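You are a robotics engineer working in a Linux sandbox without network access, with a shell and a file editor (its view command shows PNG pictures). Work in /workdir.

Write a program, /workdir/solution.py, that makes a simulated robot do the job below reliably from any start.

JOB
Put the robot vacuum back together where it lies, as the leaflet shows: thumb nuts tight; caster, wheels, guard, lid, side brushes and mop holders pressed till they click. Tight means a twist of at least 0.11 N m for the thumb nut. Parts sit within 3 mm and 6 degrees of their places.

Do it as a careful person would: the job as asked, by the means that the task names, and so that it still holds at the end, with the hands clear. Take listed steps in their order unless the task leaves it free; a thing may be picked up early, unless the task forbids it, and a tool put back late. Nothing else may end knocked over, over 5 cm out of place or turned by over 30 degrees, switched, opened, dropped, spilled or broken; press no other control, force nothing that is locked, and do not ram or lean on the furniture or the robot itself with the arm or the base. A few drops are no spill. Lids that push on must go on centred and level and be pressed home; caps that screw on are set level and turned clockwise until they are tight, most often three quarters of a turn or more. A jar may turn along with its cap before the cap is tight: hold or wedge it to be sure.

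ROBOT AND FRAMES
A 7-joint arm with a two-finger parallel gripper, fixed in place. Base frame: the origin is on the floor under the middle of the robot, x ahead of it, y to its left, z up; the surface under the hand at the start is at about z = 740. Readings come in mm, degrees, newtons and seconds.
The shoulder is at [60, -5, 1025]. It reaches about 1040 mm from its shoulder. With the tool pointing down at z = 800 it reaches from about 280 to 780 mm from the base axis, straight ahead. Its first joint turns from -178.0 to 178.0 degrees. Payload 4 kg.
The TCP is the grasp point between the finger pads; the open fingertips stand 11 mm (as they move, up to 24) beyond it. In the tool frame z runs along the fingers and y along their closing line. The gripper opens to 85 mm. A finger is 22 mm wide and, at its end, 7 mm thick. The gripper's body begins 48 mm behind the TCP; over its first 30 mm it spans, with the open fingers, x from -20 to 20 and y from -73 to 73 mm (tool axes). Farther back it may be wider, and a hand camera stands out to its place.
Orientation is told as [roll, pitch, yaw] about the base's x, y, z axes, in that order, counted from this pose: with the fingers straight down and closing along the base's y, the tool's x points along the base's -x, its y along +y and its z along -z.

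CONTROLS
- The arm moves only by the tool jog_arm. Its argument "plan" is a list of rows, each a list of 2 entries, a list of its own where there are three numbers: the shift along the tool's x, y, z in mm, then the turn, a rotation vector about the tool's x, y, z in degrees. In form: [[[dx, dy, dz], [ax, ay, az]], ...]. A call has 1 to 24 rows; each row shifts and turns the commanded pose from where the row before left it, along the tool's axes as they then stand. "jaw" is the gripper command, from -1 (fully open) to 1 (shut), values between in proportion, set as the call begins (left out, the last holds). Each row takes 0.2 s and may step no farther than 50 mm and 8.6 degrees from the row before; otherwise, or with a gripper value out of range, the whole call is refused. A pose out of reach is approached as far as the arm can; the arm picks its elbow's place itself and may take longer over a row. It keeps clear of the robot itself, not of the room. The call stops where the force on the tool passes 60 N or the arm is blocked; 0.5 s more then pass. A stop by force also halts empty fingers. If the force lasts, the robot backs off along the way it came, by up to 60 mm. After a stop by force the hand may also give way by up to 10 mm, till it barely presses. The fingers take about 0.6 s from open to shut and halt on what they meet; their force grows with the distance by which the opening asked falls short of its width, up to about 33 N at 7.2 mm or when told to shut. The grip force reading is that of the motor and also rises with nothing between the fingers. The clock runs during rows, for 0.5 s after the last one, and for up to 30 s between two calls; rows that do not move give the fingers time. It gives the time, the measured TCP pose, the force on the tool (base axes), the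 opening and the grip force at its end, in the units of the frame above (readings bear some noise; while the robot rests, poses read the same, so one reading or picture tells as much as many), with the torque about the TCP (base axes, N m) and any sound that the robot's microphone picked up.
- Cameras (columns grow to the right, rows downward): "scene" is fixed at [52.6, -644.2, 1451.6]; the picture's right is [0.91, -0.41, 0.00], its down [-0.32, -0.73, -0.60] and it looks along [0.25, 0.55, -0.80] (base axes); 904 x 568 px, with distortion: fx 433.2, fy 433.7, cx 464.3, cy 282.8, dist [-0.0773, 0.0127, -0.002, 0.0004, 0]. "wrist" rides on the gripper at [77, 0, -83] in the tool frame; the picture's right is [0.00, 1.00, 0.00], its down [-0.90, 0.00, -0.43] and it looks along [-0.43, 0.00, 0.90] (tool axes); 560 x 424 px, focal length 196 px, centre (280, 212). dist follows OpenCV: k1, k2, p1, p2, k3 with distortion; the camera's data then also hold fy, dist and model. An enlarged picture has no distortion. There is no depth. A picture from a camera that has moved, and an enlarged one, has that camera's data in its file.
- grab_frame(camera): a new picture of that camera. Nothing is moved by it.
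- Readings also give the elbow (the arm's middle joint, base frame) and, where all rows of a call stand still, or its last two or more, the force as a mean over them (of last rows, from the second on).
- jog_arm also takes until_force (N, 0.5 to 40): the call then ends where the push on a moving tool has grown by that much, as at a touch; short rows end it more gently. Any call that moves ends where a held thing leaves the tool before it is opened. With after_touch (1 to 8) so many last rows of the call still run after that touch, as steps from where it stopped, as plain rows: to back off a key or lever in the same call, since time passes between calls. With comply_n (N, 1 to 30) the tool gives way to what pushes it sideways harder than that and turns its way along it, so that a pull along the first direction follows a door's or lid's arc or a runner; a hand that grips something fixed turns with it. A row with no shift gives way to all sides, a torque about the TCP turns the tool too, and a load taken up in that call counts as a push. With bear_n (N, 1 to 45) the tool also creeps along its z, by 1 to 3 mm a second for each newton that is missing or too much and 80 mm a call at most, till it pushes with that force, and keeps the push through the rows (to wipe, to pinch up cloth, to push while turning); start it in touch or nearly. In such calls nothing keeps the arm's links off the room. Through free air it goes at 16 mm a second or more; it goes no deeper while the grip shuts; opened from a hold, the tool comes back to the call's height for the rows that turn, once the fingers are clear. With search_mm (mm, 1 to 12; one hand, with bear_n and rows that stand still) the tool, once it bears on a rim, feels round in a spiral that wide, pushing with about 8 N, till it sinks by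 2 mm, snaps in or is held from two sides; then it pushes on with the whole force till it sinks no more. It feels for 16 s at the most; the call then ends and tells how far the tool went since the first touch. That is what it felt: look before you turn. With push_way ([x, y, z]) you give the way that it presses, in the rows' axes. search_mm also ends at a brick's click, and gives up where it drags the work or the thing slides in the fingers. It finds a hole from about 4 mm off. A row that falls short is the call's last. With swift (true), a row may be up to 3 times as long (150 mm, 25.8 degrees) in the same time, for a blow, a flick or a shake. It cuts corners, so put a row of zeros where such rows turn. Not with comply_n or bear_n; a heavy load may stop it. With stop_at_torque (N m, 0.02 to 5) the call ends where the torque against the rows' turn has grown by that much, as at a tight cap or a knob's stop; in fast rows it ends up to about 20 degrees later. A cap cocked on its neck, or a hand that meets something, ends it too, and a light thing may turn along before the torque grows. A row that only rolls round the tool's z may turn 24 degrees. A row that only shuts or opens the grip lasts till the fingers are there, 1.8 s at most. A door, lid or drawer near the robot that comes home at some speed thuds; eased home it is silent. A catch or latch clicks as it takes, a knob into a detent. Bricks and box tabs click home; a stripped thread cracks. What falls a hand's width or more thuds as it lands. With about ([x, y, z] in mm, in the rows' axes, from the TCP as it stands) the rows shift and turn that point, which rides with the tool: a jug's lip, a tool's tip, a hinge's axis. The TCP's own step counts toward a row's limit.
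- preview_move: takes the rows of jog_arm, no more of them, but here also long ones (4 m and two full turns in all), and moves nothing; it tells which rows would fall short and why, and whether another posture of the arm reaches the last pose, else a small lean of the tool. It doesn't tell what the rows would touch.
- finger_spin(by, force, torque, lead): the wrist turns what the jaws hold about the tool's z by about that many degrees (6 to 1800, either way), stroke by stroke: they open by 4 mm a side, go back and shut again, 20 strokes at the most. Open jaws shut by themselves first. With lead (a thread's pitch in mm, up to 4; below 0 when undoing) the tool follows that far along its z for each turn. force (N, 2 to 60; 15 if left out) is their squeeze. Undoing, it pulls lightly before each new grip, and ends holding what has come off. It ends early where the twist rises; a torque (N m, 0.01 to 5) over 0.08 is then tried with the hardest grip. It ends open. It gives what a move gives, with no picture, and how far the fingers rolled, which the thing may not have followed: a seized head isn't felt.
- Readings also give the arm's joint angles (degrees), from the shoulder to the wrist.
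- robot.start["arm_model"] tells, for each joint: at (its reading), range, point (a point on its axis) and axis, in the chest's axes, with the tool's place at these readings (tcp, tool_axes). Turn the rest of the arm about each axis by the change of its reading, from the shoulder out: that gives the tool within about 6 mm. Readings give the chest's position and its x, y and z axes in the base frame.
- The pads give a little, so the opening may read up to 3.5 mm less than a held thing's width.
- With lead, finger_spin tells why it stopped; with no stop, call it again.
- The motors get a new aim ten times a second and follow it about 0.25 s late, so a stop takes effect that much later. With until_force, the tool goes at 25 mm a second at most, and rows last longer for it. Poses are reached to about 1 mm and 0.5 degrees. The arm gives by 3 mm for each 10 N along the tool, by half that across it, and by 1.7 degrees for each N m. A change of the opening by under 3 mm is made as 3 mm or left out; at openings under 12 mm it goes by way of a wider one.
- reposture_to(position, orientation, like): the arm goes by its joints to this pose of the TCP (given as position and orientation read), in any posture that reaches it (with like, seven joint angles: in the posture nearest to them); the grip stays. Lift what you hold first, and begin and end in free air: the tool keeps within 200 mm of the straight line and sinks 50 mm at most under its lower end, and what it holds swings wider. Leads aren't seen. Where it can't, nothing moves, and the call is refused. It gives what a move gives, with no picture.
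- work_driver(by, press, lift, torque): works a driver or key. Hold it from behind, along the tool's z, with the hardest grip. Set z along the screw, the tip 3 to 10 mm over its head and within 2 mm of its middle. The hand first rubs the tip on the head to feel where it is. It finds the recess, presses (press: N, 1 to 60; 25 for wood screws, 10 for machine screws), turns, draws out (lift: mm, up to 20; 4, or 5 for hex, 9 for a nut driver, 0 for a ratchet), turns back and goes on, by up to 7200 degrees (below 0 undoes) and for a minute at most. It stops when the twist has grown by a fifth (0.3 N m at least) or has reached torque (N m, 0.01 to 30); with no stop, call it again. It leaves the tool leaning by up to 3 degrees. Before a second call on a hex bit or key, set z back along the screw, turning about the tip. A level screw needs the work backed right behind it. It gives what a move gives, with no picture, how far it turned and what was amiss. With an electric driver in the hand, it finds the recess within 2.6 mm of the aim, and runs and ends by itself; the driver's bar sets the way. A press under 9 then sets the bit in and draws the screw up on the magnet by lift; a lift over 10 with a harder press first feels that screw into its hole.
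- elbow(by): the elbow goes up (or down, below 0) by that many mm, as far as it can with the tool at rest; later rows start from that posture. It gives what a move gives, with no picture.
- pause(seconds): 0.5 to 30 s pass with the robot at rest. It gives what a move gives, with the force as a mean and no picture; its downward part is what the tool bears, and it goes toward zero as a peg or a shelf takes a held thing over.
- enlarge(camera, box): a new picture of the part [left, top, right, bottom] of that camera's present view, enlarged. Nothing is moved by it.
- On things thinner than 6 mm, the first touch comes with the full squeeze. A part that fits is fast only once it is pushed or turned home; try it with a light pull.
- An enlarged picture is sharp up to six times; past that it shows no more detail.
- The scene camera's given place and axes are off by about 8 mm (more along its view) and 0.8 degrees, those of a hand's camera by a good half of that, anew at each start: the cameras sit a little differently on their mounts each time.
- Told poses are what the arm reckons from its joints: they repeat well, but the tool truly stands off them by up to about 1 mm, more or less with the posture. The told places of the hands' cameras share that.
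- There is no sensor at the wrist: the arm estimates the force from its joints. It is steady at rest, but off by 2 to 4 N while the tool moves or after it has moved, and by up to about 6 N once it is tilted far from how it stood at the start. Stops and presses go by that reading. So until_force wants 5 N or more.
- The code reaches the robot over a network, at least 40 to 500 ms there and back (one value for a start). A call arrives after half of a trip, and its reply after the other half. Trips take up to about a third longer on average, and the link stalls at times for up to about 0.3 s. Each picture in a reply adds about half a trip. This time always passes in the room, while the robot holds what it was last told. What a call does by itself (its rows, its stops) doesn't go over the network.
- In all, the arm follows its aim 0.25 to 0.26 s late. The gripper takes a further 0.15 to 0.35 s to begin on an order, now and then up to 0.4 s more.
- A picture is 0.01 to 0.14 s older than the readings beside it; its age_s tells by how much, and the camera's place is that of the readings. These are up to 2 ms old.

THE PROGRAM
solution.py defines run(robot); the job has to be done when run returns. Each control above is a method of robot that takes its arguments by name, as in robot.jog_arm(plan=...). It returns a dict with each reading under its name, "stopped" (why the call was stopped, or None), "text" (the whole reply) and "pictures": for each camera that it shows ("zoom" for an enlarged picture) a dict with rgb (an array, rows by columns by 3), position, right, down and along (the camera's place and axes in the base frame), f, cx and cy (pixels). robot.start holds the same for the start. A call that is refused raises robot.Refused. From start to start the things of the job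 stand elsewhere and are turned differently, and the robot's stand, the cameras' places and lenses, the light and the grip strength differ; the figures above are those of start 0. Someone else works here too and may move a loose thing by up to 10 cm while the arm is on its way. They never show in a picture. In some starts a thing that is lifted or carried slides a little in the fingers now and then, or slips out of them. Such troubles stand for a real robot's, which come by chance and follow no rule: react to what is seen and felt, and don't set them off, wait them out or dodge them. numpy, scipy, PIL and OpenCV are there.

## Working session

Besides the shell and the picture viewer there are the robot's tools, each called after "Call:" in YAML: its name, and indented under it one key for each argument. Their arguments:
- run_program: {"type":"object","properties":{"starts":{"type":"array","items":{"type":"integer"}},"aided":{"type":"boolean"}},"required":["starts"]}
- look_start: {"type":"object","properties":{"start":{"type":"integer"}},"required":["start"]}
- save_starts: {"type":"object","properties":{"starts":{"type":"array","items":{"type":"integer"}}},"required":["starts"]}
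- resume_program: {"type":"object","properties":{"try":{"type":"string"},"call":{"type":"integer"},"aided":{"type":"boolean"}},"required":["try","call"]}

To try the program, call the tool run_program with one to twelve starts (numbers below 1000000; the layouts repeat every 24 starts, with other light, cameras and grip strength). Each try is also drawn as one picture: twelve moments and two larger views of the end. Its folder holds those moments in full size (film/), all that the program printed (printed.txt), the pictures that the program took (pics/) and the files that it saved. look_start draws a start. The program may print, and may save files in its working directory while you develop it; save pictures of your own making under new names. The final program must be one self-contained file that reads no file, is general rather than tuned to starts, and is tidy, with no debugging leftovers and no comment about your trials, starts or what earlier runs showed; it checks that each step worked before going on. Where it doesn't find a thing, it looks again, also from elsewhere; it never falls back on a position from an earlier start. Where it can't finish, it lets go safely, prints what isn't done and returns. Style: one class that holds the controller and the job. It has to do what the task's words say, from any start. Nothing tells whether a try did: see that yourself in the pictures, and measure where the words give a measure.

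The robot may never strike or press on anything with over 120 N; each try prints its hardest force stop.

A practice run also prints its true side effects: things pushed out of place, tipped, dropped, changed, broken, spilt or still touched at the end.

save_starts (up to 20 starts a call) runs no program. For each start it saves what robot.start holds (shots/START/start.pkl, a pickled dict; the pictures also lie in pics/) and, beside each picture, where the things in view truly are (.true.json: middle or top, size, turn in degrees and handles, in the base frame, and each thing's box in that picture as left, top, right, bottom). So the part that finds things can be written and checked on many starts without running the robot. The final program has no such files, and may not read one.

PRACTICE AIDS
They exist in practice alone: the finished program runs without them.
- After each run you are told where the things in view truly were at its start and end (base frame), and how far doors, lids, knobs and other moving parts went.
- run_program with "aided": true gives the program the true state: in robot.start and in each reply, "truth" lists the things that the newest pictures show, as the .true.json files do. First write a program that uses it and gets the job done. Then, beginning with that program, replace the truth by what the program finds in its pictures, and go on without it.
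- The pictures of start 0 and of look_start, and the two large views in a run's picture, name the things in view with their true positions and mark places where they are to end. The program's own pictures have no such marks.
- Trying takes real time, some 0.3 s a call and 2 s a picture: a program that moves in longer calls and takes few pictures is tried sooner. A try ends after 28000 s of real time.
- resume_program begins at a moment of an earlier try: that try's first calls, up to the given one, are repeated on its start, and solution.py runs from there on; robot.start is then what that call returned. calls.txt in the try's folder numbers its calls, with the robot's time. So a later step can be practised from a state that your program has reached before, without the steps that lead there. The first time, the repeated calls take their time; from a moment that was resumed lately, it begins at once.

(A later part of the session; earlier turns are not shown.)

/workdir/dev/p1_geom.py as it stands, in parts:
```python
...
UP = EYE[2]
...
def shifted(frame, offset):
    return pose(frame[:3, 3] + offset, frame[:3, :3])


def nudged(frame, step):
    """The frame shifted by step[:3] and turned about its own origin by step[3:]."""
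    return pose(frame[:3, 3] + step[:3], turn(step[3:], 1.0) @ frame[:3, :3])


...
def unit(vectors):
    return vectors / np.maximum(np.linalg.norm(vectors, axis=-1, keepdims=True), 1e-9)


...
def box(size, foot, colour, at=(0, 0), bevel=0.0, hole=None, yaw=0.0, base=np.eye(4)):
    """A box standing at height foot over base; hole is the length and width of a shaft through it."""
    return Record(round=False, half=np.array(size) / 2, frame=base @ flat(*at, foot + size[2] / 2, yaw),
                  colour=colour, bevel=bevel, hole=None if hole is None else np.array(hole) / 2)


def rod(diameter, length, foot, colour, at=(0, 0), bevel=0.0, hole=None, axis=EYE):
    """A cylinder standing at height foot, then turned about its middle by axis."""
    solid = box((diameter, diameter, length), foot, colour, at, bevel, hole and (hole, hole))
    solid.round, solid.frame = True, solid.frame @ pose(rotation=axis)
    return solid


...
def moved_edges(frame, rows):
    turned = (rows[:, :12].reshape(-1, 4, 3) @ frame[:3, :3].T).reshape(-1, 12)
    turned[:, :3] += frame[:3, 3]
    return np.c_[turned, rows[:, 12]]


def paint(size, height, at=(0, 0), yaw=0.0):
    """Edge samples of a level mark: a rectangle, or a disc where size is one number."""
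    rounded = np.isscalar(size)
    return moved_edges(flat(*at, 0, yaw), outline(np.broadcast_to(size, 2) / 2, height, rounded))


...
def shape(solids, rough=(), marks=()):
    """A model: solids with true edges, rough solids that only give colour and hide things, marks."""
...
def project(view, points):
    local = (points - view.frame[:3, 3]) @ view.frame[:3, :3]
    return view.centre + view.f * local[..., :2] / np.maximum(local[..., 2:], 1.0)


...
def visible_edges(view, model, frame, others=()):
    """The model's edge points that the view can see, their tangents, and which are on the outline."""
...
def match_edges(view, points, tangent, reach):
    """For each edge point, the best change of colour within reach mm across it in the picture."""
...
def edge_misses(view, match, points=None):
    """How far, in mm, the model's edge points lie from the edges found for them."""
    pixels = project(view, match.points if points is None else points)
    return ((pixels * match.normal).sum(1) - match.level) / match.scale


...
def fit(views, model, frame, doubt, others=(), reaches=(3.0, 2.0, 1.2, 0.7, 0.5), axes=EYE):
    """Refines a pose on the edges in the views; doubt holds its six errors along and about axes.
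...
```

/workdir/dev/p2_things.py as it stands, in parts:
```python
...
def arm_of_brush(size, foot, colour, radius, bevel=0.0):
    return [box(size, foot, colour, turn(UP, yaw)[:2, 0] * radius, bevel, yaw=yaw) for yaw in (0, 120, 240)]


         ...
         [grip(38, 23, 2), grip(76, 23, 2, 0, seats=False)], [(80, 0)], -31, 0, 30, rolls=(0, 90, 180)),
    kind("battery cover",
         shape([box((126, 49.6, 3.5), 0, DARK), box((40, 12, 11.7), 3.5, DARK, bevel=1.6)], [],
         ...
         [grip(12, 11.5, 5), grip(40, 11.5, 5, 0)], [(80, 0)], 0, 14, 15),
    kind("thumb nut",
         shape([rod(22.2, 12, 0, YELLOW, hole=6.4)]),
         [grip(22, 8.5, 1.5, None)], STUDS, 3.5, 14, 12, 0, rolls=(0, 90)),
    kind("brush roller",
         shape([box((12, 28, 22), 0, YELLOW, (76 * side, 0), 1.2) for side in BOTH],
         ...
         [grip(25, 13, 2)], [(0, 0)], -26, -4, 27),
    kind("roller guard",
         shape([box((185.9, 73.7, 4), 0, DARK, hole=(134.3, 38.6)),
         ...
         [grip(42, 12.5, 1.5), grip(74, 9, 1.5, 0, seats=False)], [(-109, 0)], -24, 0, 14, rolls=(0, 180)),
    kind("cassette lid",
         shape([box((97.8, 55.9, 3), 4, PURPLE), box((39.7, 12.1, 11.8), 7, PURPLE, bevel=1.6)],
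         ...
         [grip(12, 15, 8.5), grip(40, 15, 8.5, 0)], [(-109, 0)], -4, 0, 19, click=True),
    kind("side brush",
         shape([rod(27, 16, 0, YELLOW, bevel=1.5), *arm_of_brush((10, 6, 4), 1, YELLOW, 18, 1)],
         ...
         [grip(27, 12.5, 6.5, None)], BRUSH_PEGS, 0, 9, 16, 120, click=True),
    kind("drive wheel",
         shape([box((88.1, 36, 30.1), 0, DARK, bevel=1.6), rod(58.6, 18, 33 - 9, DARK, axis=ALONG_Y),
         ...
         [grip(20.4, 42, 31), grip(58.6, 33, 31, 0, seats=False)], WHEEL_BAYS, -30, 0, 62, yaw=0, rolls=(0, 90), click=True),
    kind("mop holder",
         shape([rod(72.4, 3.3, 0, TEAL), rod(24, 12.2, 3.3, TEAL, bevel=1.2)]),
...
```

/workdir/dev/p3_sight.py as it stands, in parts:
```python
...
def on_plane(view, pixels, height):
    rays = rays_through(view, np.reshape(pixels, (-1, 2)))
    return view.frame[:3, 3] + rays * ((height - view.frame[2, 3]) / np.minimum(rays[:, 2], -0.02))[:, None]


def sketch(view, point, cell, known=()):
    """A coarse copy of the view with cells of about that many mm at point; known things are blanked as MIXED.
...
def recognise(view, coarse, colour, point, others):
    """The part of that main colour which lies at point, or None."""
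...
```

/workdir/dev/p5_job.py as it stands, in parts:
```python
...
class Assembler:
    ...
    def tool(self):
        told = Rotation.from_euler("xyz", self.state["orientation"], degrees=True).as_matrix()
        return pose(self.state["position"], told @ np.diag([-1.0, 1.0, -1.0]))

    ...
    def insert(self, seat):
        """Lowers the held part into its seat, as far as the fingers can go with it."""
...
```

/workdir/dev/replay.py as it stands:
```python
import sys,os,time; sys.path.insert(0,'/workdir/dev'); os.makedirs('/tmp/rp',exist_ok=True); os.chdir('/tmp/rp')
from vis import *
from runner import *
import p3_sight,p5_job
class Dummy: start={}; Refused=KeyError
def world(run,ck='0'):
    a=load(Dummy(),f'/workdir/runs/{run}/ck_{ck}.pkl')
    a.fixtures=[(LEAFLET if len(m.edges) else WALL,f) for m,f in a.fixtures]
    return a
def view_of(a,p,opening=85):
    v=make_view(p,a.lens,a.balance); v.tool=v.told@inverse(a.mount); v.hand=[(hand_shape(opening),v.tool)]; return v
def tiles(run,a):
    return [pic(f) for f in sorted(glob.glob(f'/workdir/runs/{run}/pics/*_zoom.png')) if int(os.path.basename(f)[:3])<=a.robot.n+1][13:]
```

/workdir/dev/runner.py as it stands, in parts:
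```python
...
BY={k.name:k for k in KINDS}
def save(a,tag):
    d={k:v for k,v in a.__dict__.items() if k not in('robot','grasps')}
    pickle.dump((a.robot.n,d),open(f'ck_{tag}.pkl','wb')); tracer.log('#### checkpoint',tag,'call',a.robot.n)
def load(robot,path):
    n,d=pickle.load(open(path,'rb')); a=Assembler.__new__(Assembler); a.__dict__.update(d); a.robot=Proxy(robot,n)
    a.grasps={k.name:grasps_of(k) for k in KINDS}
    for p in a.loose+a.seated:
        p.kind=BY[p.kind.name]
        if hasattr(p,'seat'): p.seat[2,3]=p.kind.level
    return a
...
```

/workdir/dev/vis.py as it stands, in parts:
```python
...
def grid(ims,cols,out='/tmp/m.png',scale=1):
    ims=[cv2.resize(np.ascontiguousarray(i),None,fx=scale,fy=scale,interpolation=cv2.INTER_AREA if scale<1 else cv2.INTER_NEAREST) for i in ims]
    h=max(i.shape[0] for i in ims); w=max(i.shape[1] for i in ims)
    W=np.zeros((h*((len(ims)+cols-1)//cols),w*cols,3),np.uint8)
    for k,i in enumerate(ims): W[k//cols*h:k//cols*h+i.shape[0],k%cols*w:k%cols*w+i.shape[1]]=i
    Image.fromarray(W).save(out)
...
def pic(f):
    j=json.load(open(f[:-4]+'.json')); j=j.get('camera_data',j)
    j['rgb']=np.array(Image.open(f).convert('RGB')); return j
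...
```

View /tmp/m.png

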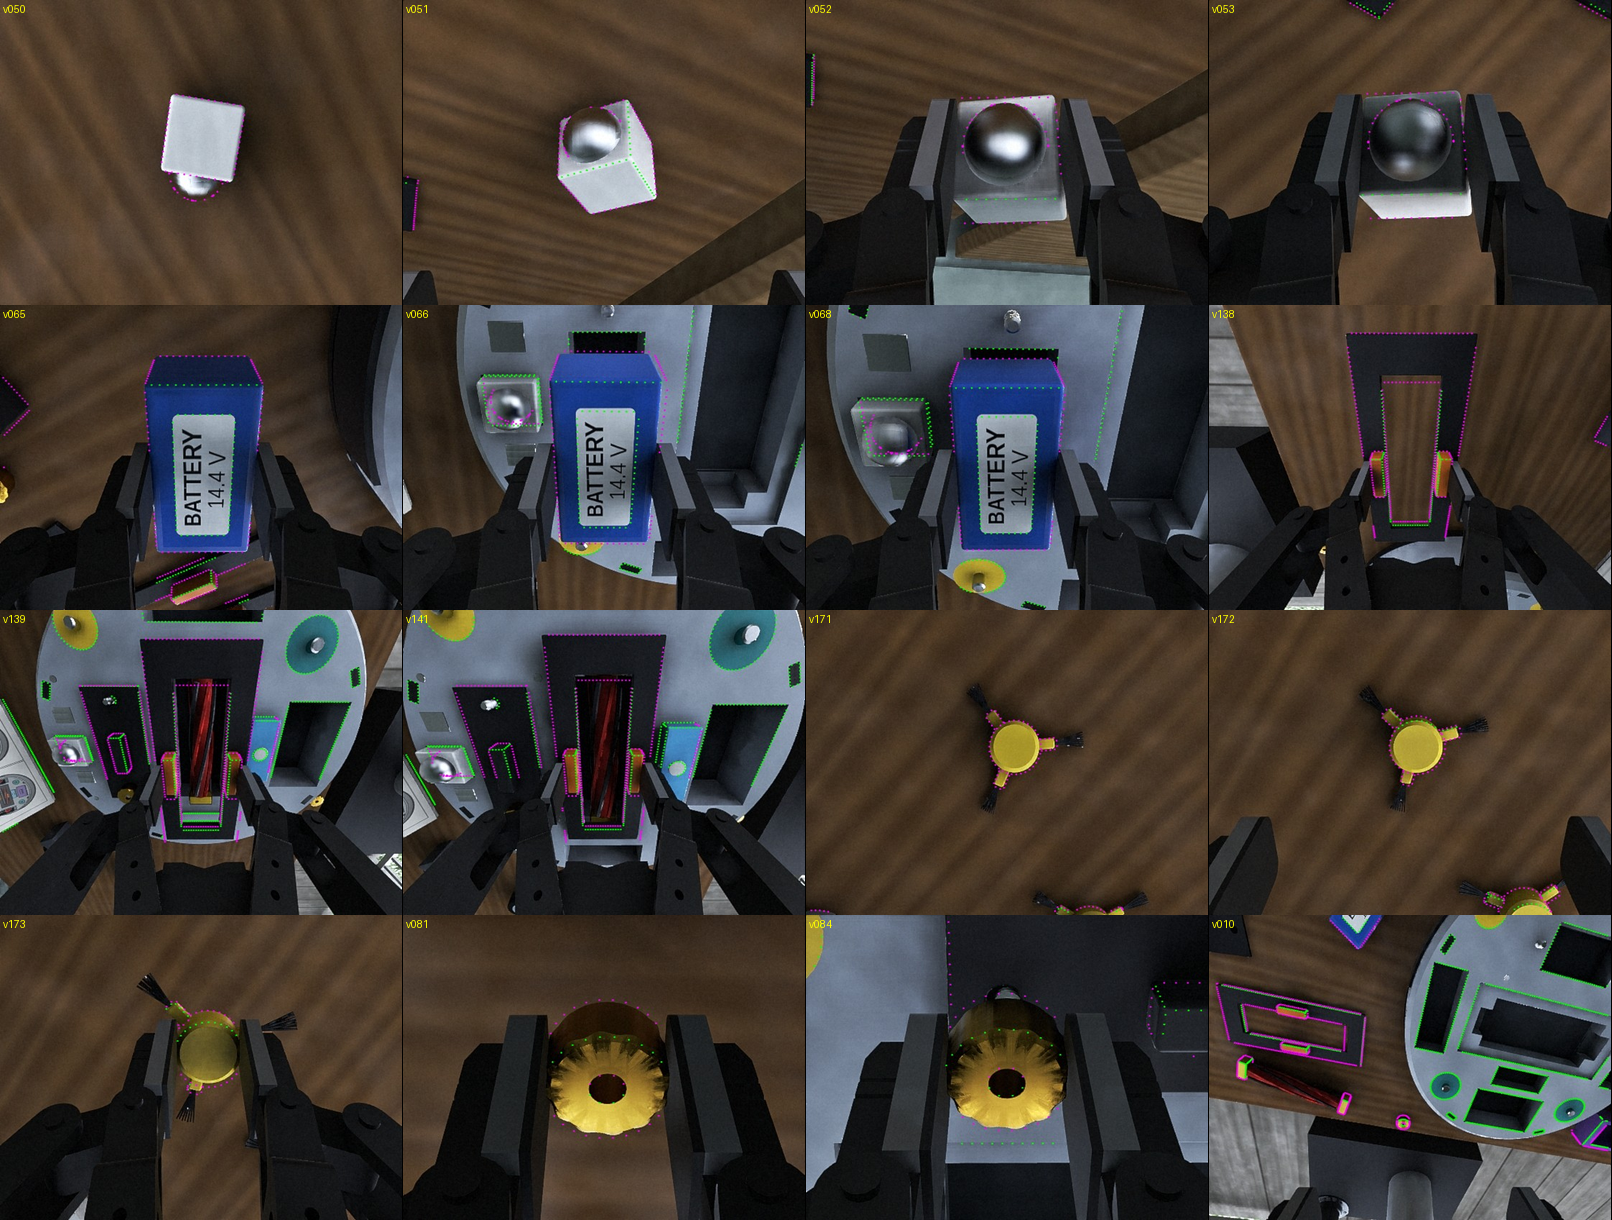

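```bash
cd /workdir; df -h . | tail -1; cat dev/fitparts.py | head -70; cd runs/013_start0; python3 - <<'E'
import glob,json,sys
sys.path.insert(0,'/workdir/dev')
import numpy as np
from PIL import Image
zs=sorted(glob.glob('pics/*_zoom.png')); vs=sorted(glob.glob('v*.jpg'))
Z=np.array([np.asarray(Image.open(f).convert('L').resize((28,21)),float).ravel() for f in zs])
m={}
for v in vs:
    a=np.asarray(Image.open(v).convert('L').resize((28,21)),float).ravel(); m[v[1:4]]=zs[np.abs(Z-a).sum(1).argmin()]
json.dump(m,open('map.json','w')); print(len(zs),len(vs),m['173'],m['081'],m['138'])
E
```

```text
/dev/vda        252G  2.4G   79G   3% /
import sys,pickle,numpy; numpy.set_printoptions(suppress=True,linewidth=150); sys.path.insert(0,'/workdir/dev')
import p1_geom as G
from p1_geom import *
from PIL import Image
G.spread=lambda L:(np.arange(24)+.5)/24*2-1
D=pickle.load(open('dev/survey0.pkl','rb'))
x0=np.load('dev/lens0.npy'); lens=nudged(np.eye(4),x0[:6])
SIDE=turn((0,1,0),90)
def P(**k): return k
def lay(x,y,h,yaw,c): return flat(x,y,740+h,yaw)@pose((-c,0,0),SIDE)
M={
'battery':(P(l=76,w=38,h=30,b=1.,ll=56,lw=22),lambda p:shape([box((p.l,p.w,p.h),0,0,bevel=p.b)],marks=[paint((p.ll,p.lw),p.h)]),flat(507,142,740,-31)),
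'cover':(P(l=126,w=50,h=3,hl=36,hw=10,hh=12,b=1.,hx=51,hd=7.5),lambda p:shape([box((p.l,p.w,p.h),0,0),box((p.hl,p.hw,p.hh),p.h,0,bevel=p.b)],marks=[paint(p.hd,p.h,(s*p.hx,0)) for s in(1,-1)]),flat(446,338,740,-84)),
'roller':(P(e=12,w=28,h=23,x=76,b=1.5,f=0.),lambda p:shape([box((p.e,p.w,p.h),p.f,0,(s*p.x,0),bevel=p.b) for s in(1,-1)],[rod(27,136,14-68,0,axis=SIDE)]),flat(266,226,740,-103)),
'guard':(P(l=186,w=74,h=4,il=132,iw=42,tl=36,tw=10,th=12,ty=26,b=1.),lambda p:shape([box((p.l,p.w,p.h),0,0,hole=(p.il,p.iw))]+[box((p.tl,p.tw,p.th),p.h,0,(0,s*p.ty),bevel=p.b) for s in(1,-1)]),flat(353,226,740,-89)),
'nut':(P(d=22,h=12,i=6.5),lambda p:shape([rod(p.d,p.h,0,0,hole=p.i)]),flat(524,286,740)),
'caster':(P(l=30,w=30,h=30,b=1.),lambda p:shape([box((p.l,p.w,p.h),0,0,bevel=p.b)],[rod(22,11,30,0)]),lay(355,393,15,-130,20.5)),
'wheel':(P(l=36,w=88,h=30,b=1.,d=56,t=20,c=34,hd=38,ht=21),lambda p:shape([box((p.l,p.w,p.h),0,0,bevel=p.b),rod(p.d,p.t,p.c-p.t/2,0,axis=SIDE),rod(p.hd,p.ht,p.c-p.ht/2,0,axis=SIDE)]),lay(584,274,18,0,31)),
'cassette':(P(l=98,w=56,h=40,il=74.6,iw=42.6,b=.5),lambda p:shape([box((p.l,p.w,p.h),0,0,hole=(p.il,p.iw),bevel=p.b)]),flat(296,-310,740,-91)),
'foam':(P(l=74,w=42,h=12,b=1.),lambda p:shape([box((p.l,p.w,p.h),0,0,bevel=p.b)]),flat(389,-320,740,67)),
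'pleated':(P(l=74,w=42,h=14,b=1.,ll=67,lw=35),lambda p:shape([box((p.l,p.w,p.h),0,0,bevel=p.b)],marks=[paint((p.ll,p.lw),p.h)]),flat(333,-450,740,-5)),
'pad':(P(d=58,h=14,i=25),lambda p:shape([rod(p.d,p.h,0,0,hole=p.i)]),flat(585,-442,740)),
'cartridge':(P(l=70,w=26,h=30,b=1.,d=14,ch=1.),lambda p:shape([box((p.l,p.w,p.h),0,0,bevel=p.b)],marks=[paint(p.d,p.h+p.ch)]),flat(392,-608,740,-56)),
'holder':(P(d=70,h=4,k=24,kh=14,b=2.),lambda p:shape([rod(p.d,p.h,0,0),rod(p.k,p.kh,p.h,0,bevel=p.b)]),None),
'brush':(P(d=26,h=16,b=2.),lambda p:shape([rod(p.d,p.h,0,0,bevel=p.b)]),flat(478.5,-569.5,740)),
'lid':(P(l=98,w=56,h=3,hl=40,hw=12,hh=12,b=1.5,f=4),lambda p:shape([box((p.l,p.w,p.h),p.f,0),box((p.hl,p.hw,p.hh),p.h+p.f,0,bevel=p.b)]),None)}
def back(v,uv,z):
    r=rays_through(v,np.array([uv],float))[0]; o=v.frame[:3,3]; return o+r*(z-o[2])/r[2]
tiles=[]
for n in sys.argv[1:]:
    par,mk,F0=M[n]; views=[make_view(e[0],lens) for e in D[n]]; base=[v.frame for v in views]
    if n=='holder': F0=flat(*back(views[0],(228/.65,(1245-1100)/.65),744)[:2],740)
    if n=='lid':
        a=back(views[0],(73/.65,78/.65),743); b=back(views[0],(284/.65,121/.65),743); c=back(views[0],(258/.65,239/.65),743); F0=flat(*((a+c)/2)[:2],740,heading(b-a)); print(norm(b-a),norm(c-b))
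    names=list(par); k=len(names); x=np.r_[list(par.values()),np.zeros(3+3*len(views))]; xi=x.copy()
    def setup(x):
        for i,v in enumerate(views): v.frame=shifted(base[i],x[k+3+3*i:][:3])
        return mk(Record(**dict(zip(names,x)))),nudged(F0,np.r_[x[k:k+2],0,0,0,x[k+2]])
    def allpts(v,m,F):
        rows=moved_edges(F,m.edges); core,tangent,first,second,bevel=np.split(rows,[3,6,9,12],axis=1)
        sight=unit(v.frame[:3,3]-core); facing=np.c_[(first*sight).sum(1),(second*sight).sum(1)]; limb=~first.any(1); rim=limb|(facing.min(1)<.08)
        across=unit(np.cross(tangent,sight)); across*=np.where(limb,1,np.sign((across*(first+second)).sum(1)))[:,None]
        return core+bevel*np.where(rim[:,None],across,unit(first+second))
    for reach in (3,3,2,2,1.2,.8,.6):
        m,F=setup(x); S=[]
        for v in views:
            p,t,rim=visible_edges(v,m,F); A=allpts(v,m,F); idx=np.array([np.argmin(((A-q)**2).sum(1)) for q in p]); mm=match_edges(v,p,t,reach); mm.weight*=np.where(rim,1,.6); S.append((idx,mm))
        def f(x):
            m,F=setup(x); return np.concatenate([edge_misses(v,mm,allpts(v,m,F)[i]) for v,(i,mm) in zip(views,S)])
        W=np.concatenate([mm.weight for i,mm in S]); pr=np.r_[np.ones(k)*.1,.01,.01,.01,np.ones(3*len(views))*10]
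        r0=f(x); J=np.array([f(x+d)-r0 for d in np.eye(len(x))*1e-3]).T/1e-3; dx=np.zeros(len(x))
        for it in range(6):
            w=W/(1+((r0+J@dx)/(reach/3))**2)**2
            dx=-np.linalg.solve(J.T*w@J+np.diag(pr),J.T*w@r0+pr*(x-xi))
        x=x+dx
    m,F=setup(x)
    print(n,{a:round(float(b),2) for a,b in zip(names,x)},np.round(x[k:k+3],2),'res',np.median(np.abs(f(x))[W>.3]).round(3),np.round(F[:3,3],1))
    for v in views:
      im=((v.rgb/255)**.7*255).astype('uint8')
      for q in project(v,visible_edges(v,m,F)[0]): cv2.circle(im,tuple(((q-.5)*16).astype(int)),12,(255,0,255),-1,shift=4)
      tiles.append(cv2.resize(im,(448,339),interpolation=cv2.INTER_AREA))
while len(tiles)%4: tiles.append(tiles[0]*0)
Image.fromarray(np.vstack([np.hstack(tiles[i:i+4]) for i in range(0,len(tiles),4)])).save('/tmp/m.png')
262 244 pics/704_zoom.png pics/364_zoom.png pics/567_zoom.png
```

```bash
cd /workdir/runs/013_start0; python3 - <<'E'
import json,sys
import numpy as np
from PIL import Image
m=json.load(open('map.json'))
def crop(k,box,size=(560,560)):
    a=Image.open(m[k]).convert('RGB').crop(box).resize(size,Image.LANCZOS)
    return (255*(np.asarray(a)/255)**.6).astype('uint8')
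ims=[crop('172',(170,70,410,310)),crop('173',(150,60,410,320)),crop('176',(150,60,410,320)),crop('081',(160,90,400,330)),crop('080',(200,130,360,290)),crop('138',(110,10,450,350))]
Image.fromarray(np.vstack([np.hstack(ims[:3]),np.hstack(ims[3:])])).save('/tmp/m.png')
E
```

```text
(no output)
```

View /tmp/m.png

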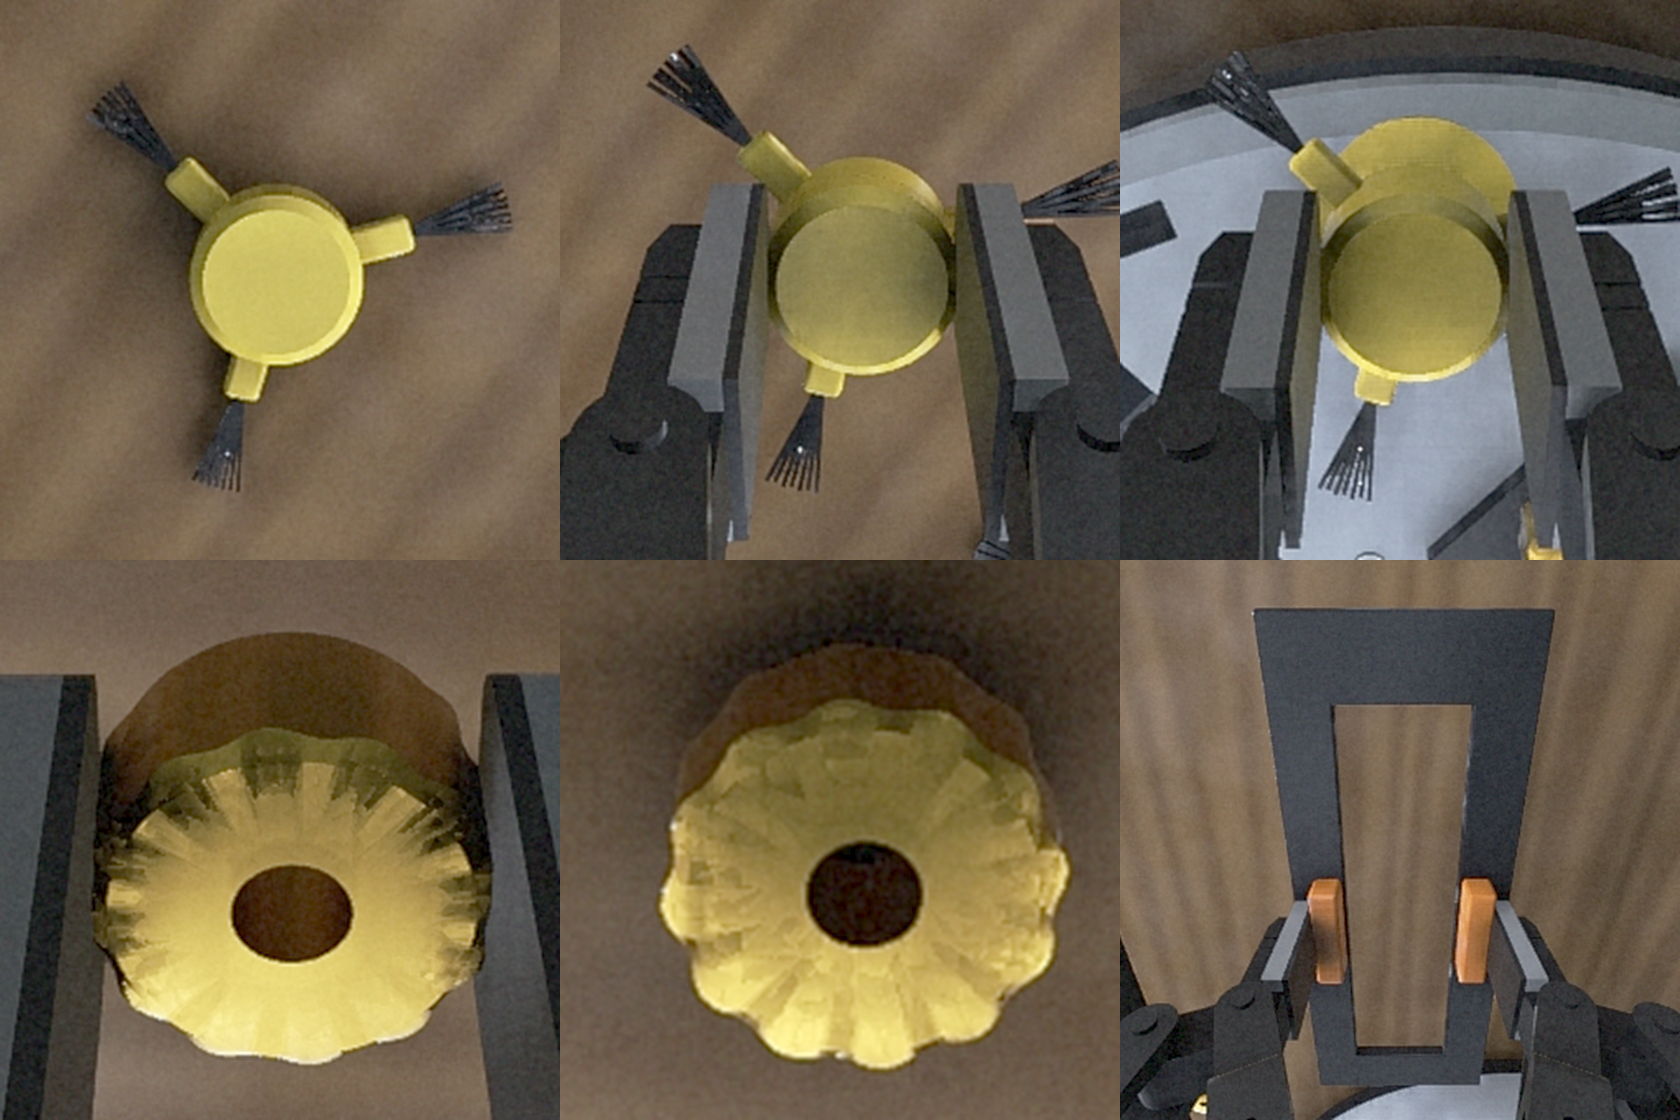

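```bash
cd /workdir; cat > dev/refit.py <<'E'
import sys,re,json; sys.path.insert(0,'/workdir/dev')
from replay import *
import p1_geom as G
run='013_start0'; R=f'/workdir/runs/{run}/'; a=world(run,'20'); mp=json.load(open(R+'map.json'))
L=open(R+'log.txt').read().splitlines()
def pos(l): return np.array(re.search(r'\[(.*?)\]',l).group(1).split(),float)
def episodes(name):
    for i,l in enumerate(L):
        if l.startswith('## gripped '+name):
            j=max(k for k in range(i) if L[k].startswith('## located'))
            vs=[int(x.split()[1]) for x in L[j:i+6] if x.startswith('   view')]
            yield pos(L[j]),float(L[j].split()[-2]),vs,pos(L[i-1]),float(l.split()[-3])
def P(**k): return k
M={
'side brush':(P(d=26,h=15.2,c=2.,al=10,aw=6,ah=3,af=1,ar=18,b=.8),lambda p:shape([rod(p.d,p.h-p.c,0,YELLOW),*arm_of_brush((p.al,p.aw,p.ah),p.af,YELLOW,p.ar,p.b)],[rod(p.d-2*p.c,p.c,p.h-p.c,YELLOW)],[paint(float(p.d-2*p.c),p.h)])),
'thumb nut':(P(d=22,h=12,i=6.4),lambda p:shape([rod(p.d,p.h,0,YELLOW,hole=p.i)])),
'roller guard':(P(l=186,w=74,h=4,il=138,iw=39,tl=36,tw=9,th=12,ty=24.5,b=1.6),lambda p:shape([box((p.l,p.w,p.h),0,DARK,hole=(p.il,p.iw))]+[box((p.tl,p.tw,p.th),p.h,MIXED,(0,s*p.ty),bevel=p.b) for s in(1,-1)])),
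'drive wheel':(P(l=88,w=36,h=30,b=1.6,d=58.6,t=18,c=33,hd=37.3,ht=20.4),lambda p:shape([box((p.l,p.w,p.h),0,DARK,bevel=p.b),rod(p.d,p.t,p.c-p.t/2,DARK,axis=ALONG_Y),rod(p.hd,p.ht,p.c-p.ht/2,LIGHT,axis=ALONG_Y)])),
'mop pad':(P(d=58.4,h=13.5,i=25.4,b=.8),lambda p:shape([rod(p.d,p.h,0,LIGHT,bevel=p.b,hole=p.i)])),
'cassette lid':(P(l=98,w=56,h=3,hl=40,hw=12,hh=12,b=1.5,f=4),lambda p:shape([box((p.l,p.w,p.h),p.f,PURPLE),box((p.hl,p.hw,p.hh),p.h+p.f,PURPLE,bevel=p.b)],[box((74,42,4),0,PURPLE)])),
'battery cover':(P(l=126,w=49.6,h=3.5,hl=40,hw=12,hh=11.7,b=1.6,hx=51,hd=7.6),lambda p:shape([box((p.l,p.w,p.h),0,DARK),box((p.hl,p.hw,p.hh),p.h,DARK,bevel=p.b)],marks=[paint(float(p.hd),p.h,(s*p.hx,0)) for s in(1,-1)])),
'mop holder':(P(d=72.4,h=3.3,k=24,kh=12.2,b=1.2),lambda p:shape([rod(p.d,p.h,0,TEAL),rod(p.k,p.kh,p.h,TEAL,bevel=p.b)])),
'brush roller':(P(e=12,w=28,h=22,x=76,b=1.2,f=0.),lambda p:shape([box((p.e,p.w,p.h),p.f,YELLOW,(s*p.x,0),bevel=p.b) for s in(1,-1)],[rod(25,138,14-69,RED,axis=ALONG_X)])),
}
tiles=[]; spread0=G.spread
for n in sys.argv[1:]:
    n=[k for k in M if k.endswith(n)][0]; par,mk=M[n]; views=[]; Fs=[]; G.spread=spread0
    for p0,up,vs,gp,w in episodes(n):
        V=[view_of(a,pic(R+mp['%03d'%v]),w if k==2 else 85) for k,v in enumerate(vs)]
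        c=on_plane(V[0],np.array([280.,212]),a.table+8)[0]-8*UP
        F=recognise(V[0],sketch(V[0],c,1.2,[]),BY[n].colour,c,[]).frame
        views+=V; Fs+=[F,F,shifted(F,V[2].tool[:3,3]-gp)]
    G.spread=lambda L:(np.arange(24)+.5)/24*2-1
    names=list(par); k=len(names); x=np.r_[list(par.values()),np.zeros(6*len(views))]; xi=x.copy()
    def setup(x): return mk(Record(**dict(zip(names,x)))),[nudged(F,x[k+6*i:][:6]) for i,F in enumerate(Fs)]
    def allpts(v,m,F):
        rows=moved_edges(F,m.edges); core,tangent,first,second,bevel=np.split(rows,[3,6,9,12],axis=1)
        sight=unit(v.frame[:3,3]-core); facing=np.c_[(first*sight).sum(1),(second*sight).sum(1)]; limb=~first.any(1); rim=limb|(facing.min(1)<.08)
        across=unit(np.cross(tangent,sight)); across*=np.where(limb,1,np.sign((across*(first+second)).sum(1)))[:,None]
        return core+bevel*np.where(rim[:,None],across,unit(first+second))
    for reach in (2.5,2,1.2,.8,.6):
        m,F=setup(x); S=[]
        for v,f_ in zip(views,F):
            p,t,rim=visible_edges(v,m,f_,v.hand); A=allpts(v,m,f_); idx=np.array([np.argmin(((A-q)**2).sum(1)) for q in p]); mm=match_edges(v,p,t,reach); mm.weight*=np.where(rim,1,.6); S.append((idx,mm))
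        def f(x):
            m,F=setup(x); return np.concatenate([edge_misses(v,mm,allpts(v,m,f_)[i]) for v,f_,(i,mm) in zip(views,F,S)])
        W=np.concatenate([mm.weight for i,mm in S]); pr=np.r_[np.ones(k)*.3,np.tile([1,1,100,100,100,1],len(views))]
        r0=f(x); J=np.array([f(x+d)-r0 for d in np.eye(len(x))*1e-3]).T/1e-3; dx=np.zeros(len(x))
        for it in range(6):
            w=W/(1+((r0+J@dx)/(reach/3))**2)**2
            dx=-np.linalg.solve(J.T*w@J+np.diag(pr),J.T*w@r0+pr*(x-xi))
        x=x+dx
    m,F=setup(x); G.spread=spread0; m2=mk(Record(**dict(zip(names,x))))
    print(n,{a:round(float(b),2) for a,b in zip(names,x)},'res',np.median(np.abs(f(x))[W>.3]).round(3),[round(fit([v],m2,f_,(1,1,1,.5,.5,1),(),(.8,.5))[1],2) for v,f_ in zip(views,F)])
    for v,f_ in list(zip(views,F))[1:3]:
      im=((v.rgb/255)**.7*255).astype('uint8')
      for q in project(v,visible_edges(v,m,f_,v.hand)[0]): cv2.circle(im,tuple(((q-.5)*16).astype(int)),12,(255,0,255),-1,shift=4)
      tiles.append(im[:,68:492])
grid(tiles,4)
E
python3 dev/refit.py brush nut guard wheel pad lid; cp /tmp/m.png /tmp/m1.png; python3 dev/refit.py cover holder roller
```

```text
Traceback (most recent call last):
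  File "/workdir/dev/refit.py", line 54, in <module>
    print(n,{a:round(float(b),2) for a,b in zip(names,x)},'res',np.median(np.abs(f(x))[W>.3]).round(3),[round(fit([v],m2,f_,(1,1,1,.5,.5,1),(),(.8,.5))[1],2) for v,f_ in zip(views,F)])
                                                                                 ~^^^
  File "/workdir/dev/refit.py", line 46, in f
    m,F=setup(x); return np.concatenate([edge_misses(v,mm,allpts(v,m,f_)[i]) for v,f_,(i,mm) in zip(views,F,S)])
                                                          ~~~~~~~~~~~~~~^^^
IndexError: index 188 is out of bounds for axis 0 with size 188
Traceback (most recent call last):
  File "/workdir/dev/refit.py", line 54, in <module>
    print(n,{a:round(float(b),2) for a,b in zip(names,x)},'res',np.median(np.abs(f(x))[W>.3]).round(3),[round(fit([v],m2,f_,(1,1,1,.5,.5,1),(),(.8,.5))[1],2) for v,f_ in zip(views,F)])
                                                                                 ~^^^
  File "/workdir/dev/refit.py", line 46, in f
    m,F=setup(x); return np.concatenate([edge_misses(v,mm,allpts(v,m,f_)[i]) for v,f_,(i,mm) in zip(views,F,S)])
                                                          ~~~~~~~~~~~~~~^^^
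IndexError: index 576 is out of bounds for axis 0 with size 388
```

View /tmp/m1.png

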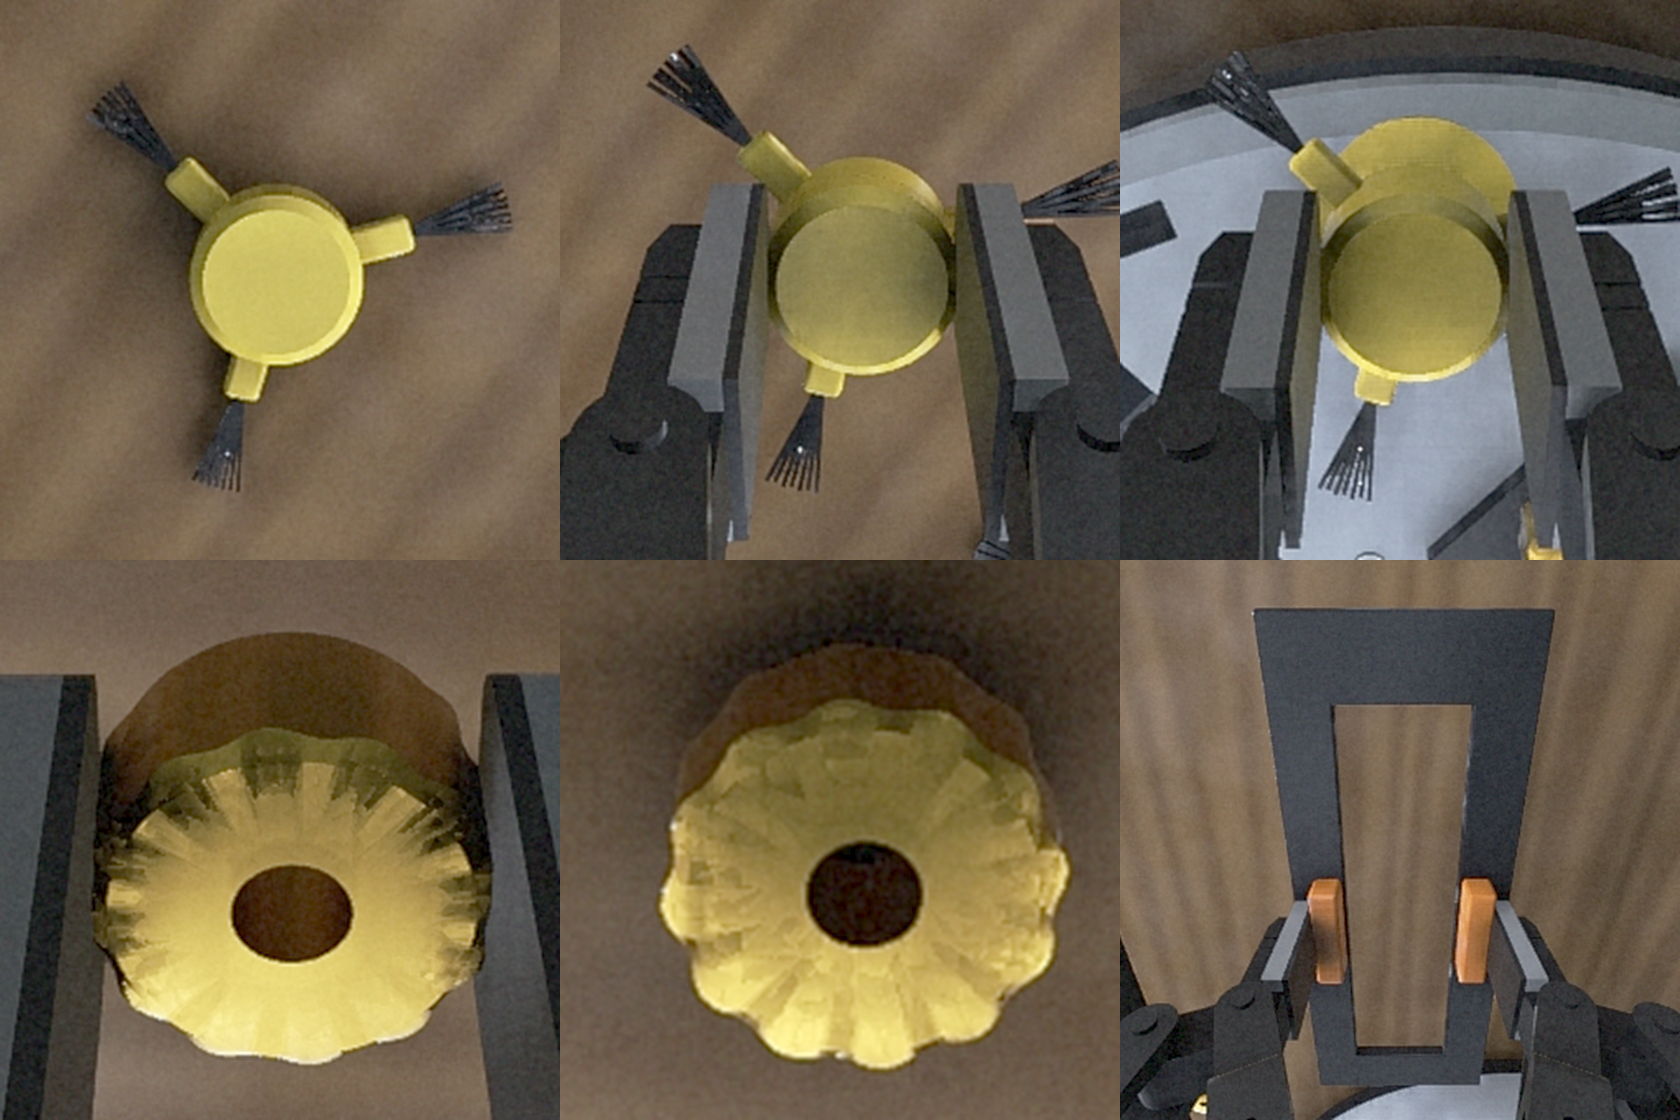

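```bash
cd /workdir; sed -i 's/m,F=setup(x); G.spread=spread0; m2=/m,F=setup(x); fx=f(x); G.spread=spread0; m2=/; s/np.median(np.abs(f(x))\[W>.3\])/np.median(np.abs(fx)[W>.3])/' dev/refit.py; python3 dev/refit.py cover holder roller && python3 dev/refit.py brush nut guard wheel pad lid
```

```text
battery cover {'l': 126.18, 'w': 49.6, 'h': 3.31, 'hl': 40.03, 'hw': 11.83, 'hh': 12.14, 'b': 1.6, 'hx': 51.19, 'hd': 7.75} res 0.093 [0.96, 0.79, 0.88]
mop holder {'d': 72.5, 'h': 3.21, 'k': 24.22, 'kh': 11.57, 'b': 0.67} res 0.106 [0.99, 0.82, 0.91, 0.99, 0.86, 0.96]
brush roller {'e': 12.0, 'w': 27.56, 'h': 22.28, 'x': 75.85, 'b': 0.96, 'f': 0.27} res 0.097 [0.91, 0.94, 0.74]
side brush {'d': 26.19, 'h': 14.55, 'c': 2.09, 'al': 9.21, 'aw': 5.69, 'ah': 2.88, 'af': 0.85, 'ar': 17.5, 'b': 0.84} res 0.085 [1.0, 0.88, 0.89]
thumb nut {'d': 22.41, 'h': 12.26, 'i': 6.54} res 0.076 [1.0, 0.67, 0.45]
roller guard {'l': 186.21, 'w': 73.37, 'h': 4.07, 'il': 142.03, 'iw': 38.69, 'tl': 36.17, 'tw': 9.08, 'th': 11.97, 'ty': 24.57, 'b': 1.72} res 0.14 [0.8, 0.78, 0.87]
drive wheel {'l': 88.17, 'w': 36.71, 'h': 29.82, 'b': 1.71, 'd': 59.97, 't': 19.34, 'c': 32.15, 'hd': 38.28, 'ht': 20.58} res 0.103 [0.77, 0.8, 0.6, 0.91, 0.95, 0.81, 0.69, 0.83, 0.6, 0.76, 0.8, 0.63, 0.9, 0.93, 0.76]
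mop pad {'d': 58.33, 'h': 13.35, 'i': 24.99, 'b': 0.15} res 0.147 [0.99, 0.82, 0.39, 1.0, 0.79, 0.47]
cassette lid {'l': 97.96, 'w': 55.97, 'h': 2.93, 'hl': 38.8, 'hw': 12.14, 'hh': 11.01, 'b': 1.6, 'f': 3.07} res 0.089 [0.97, 0.74, 0.95]
```

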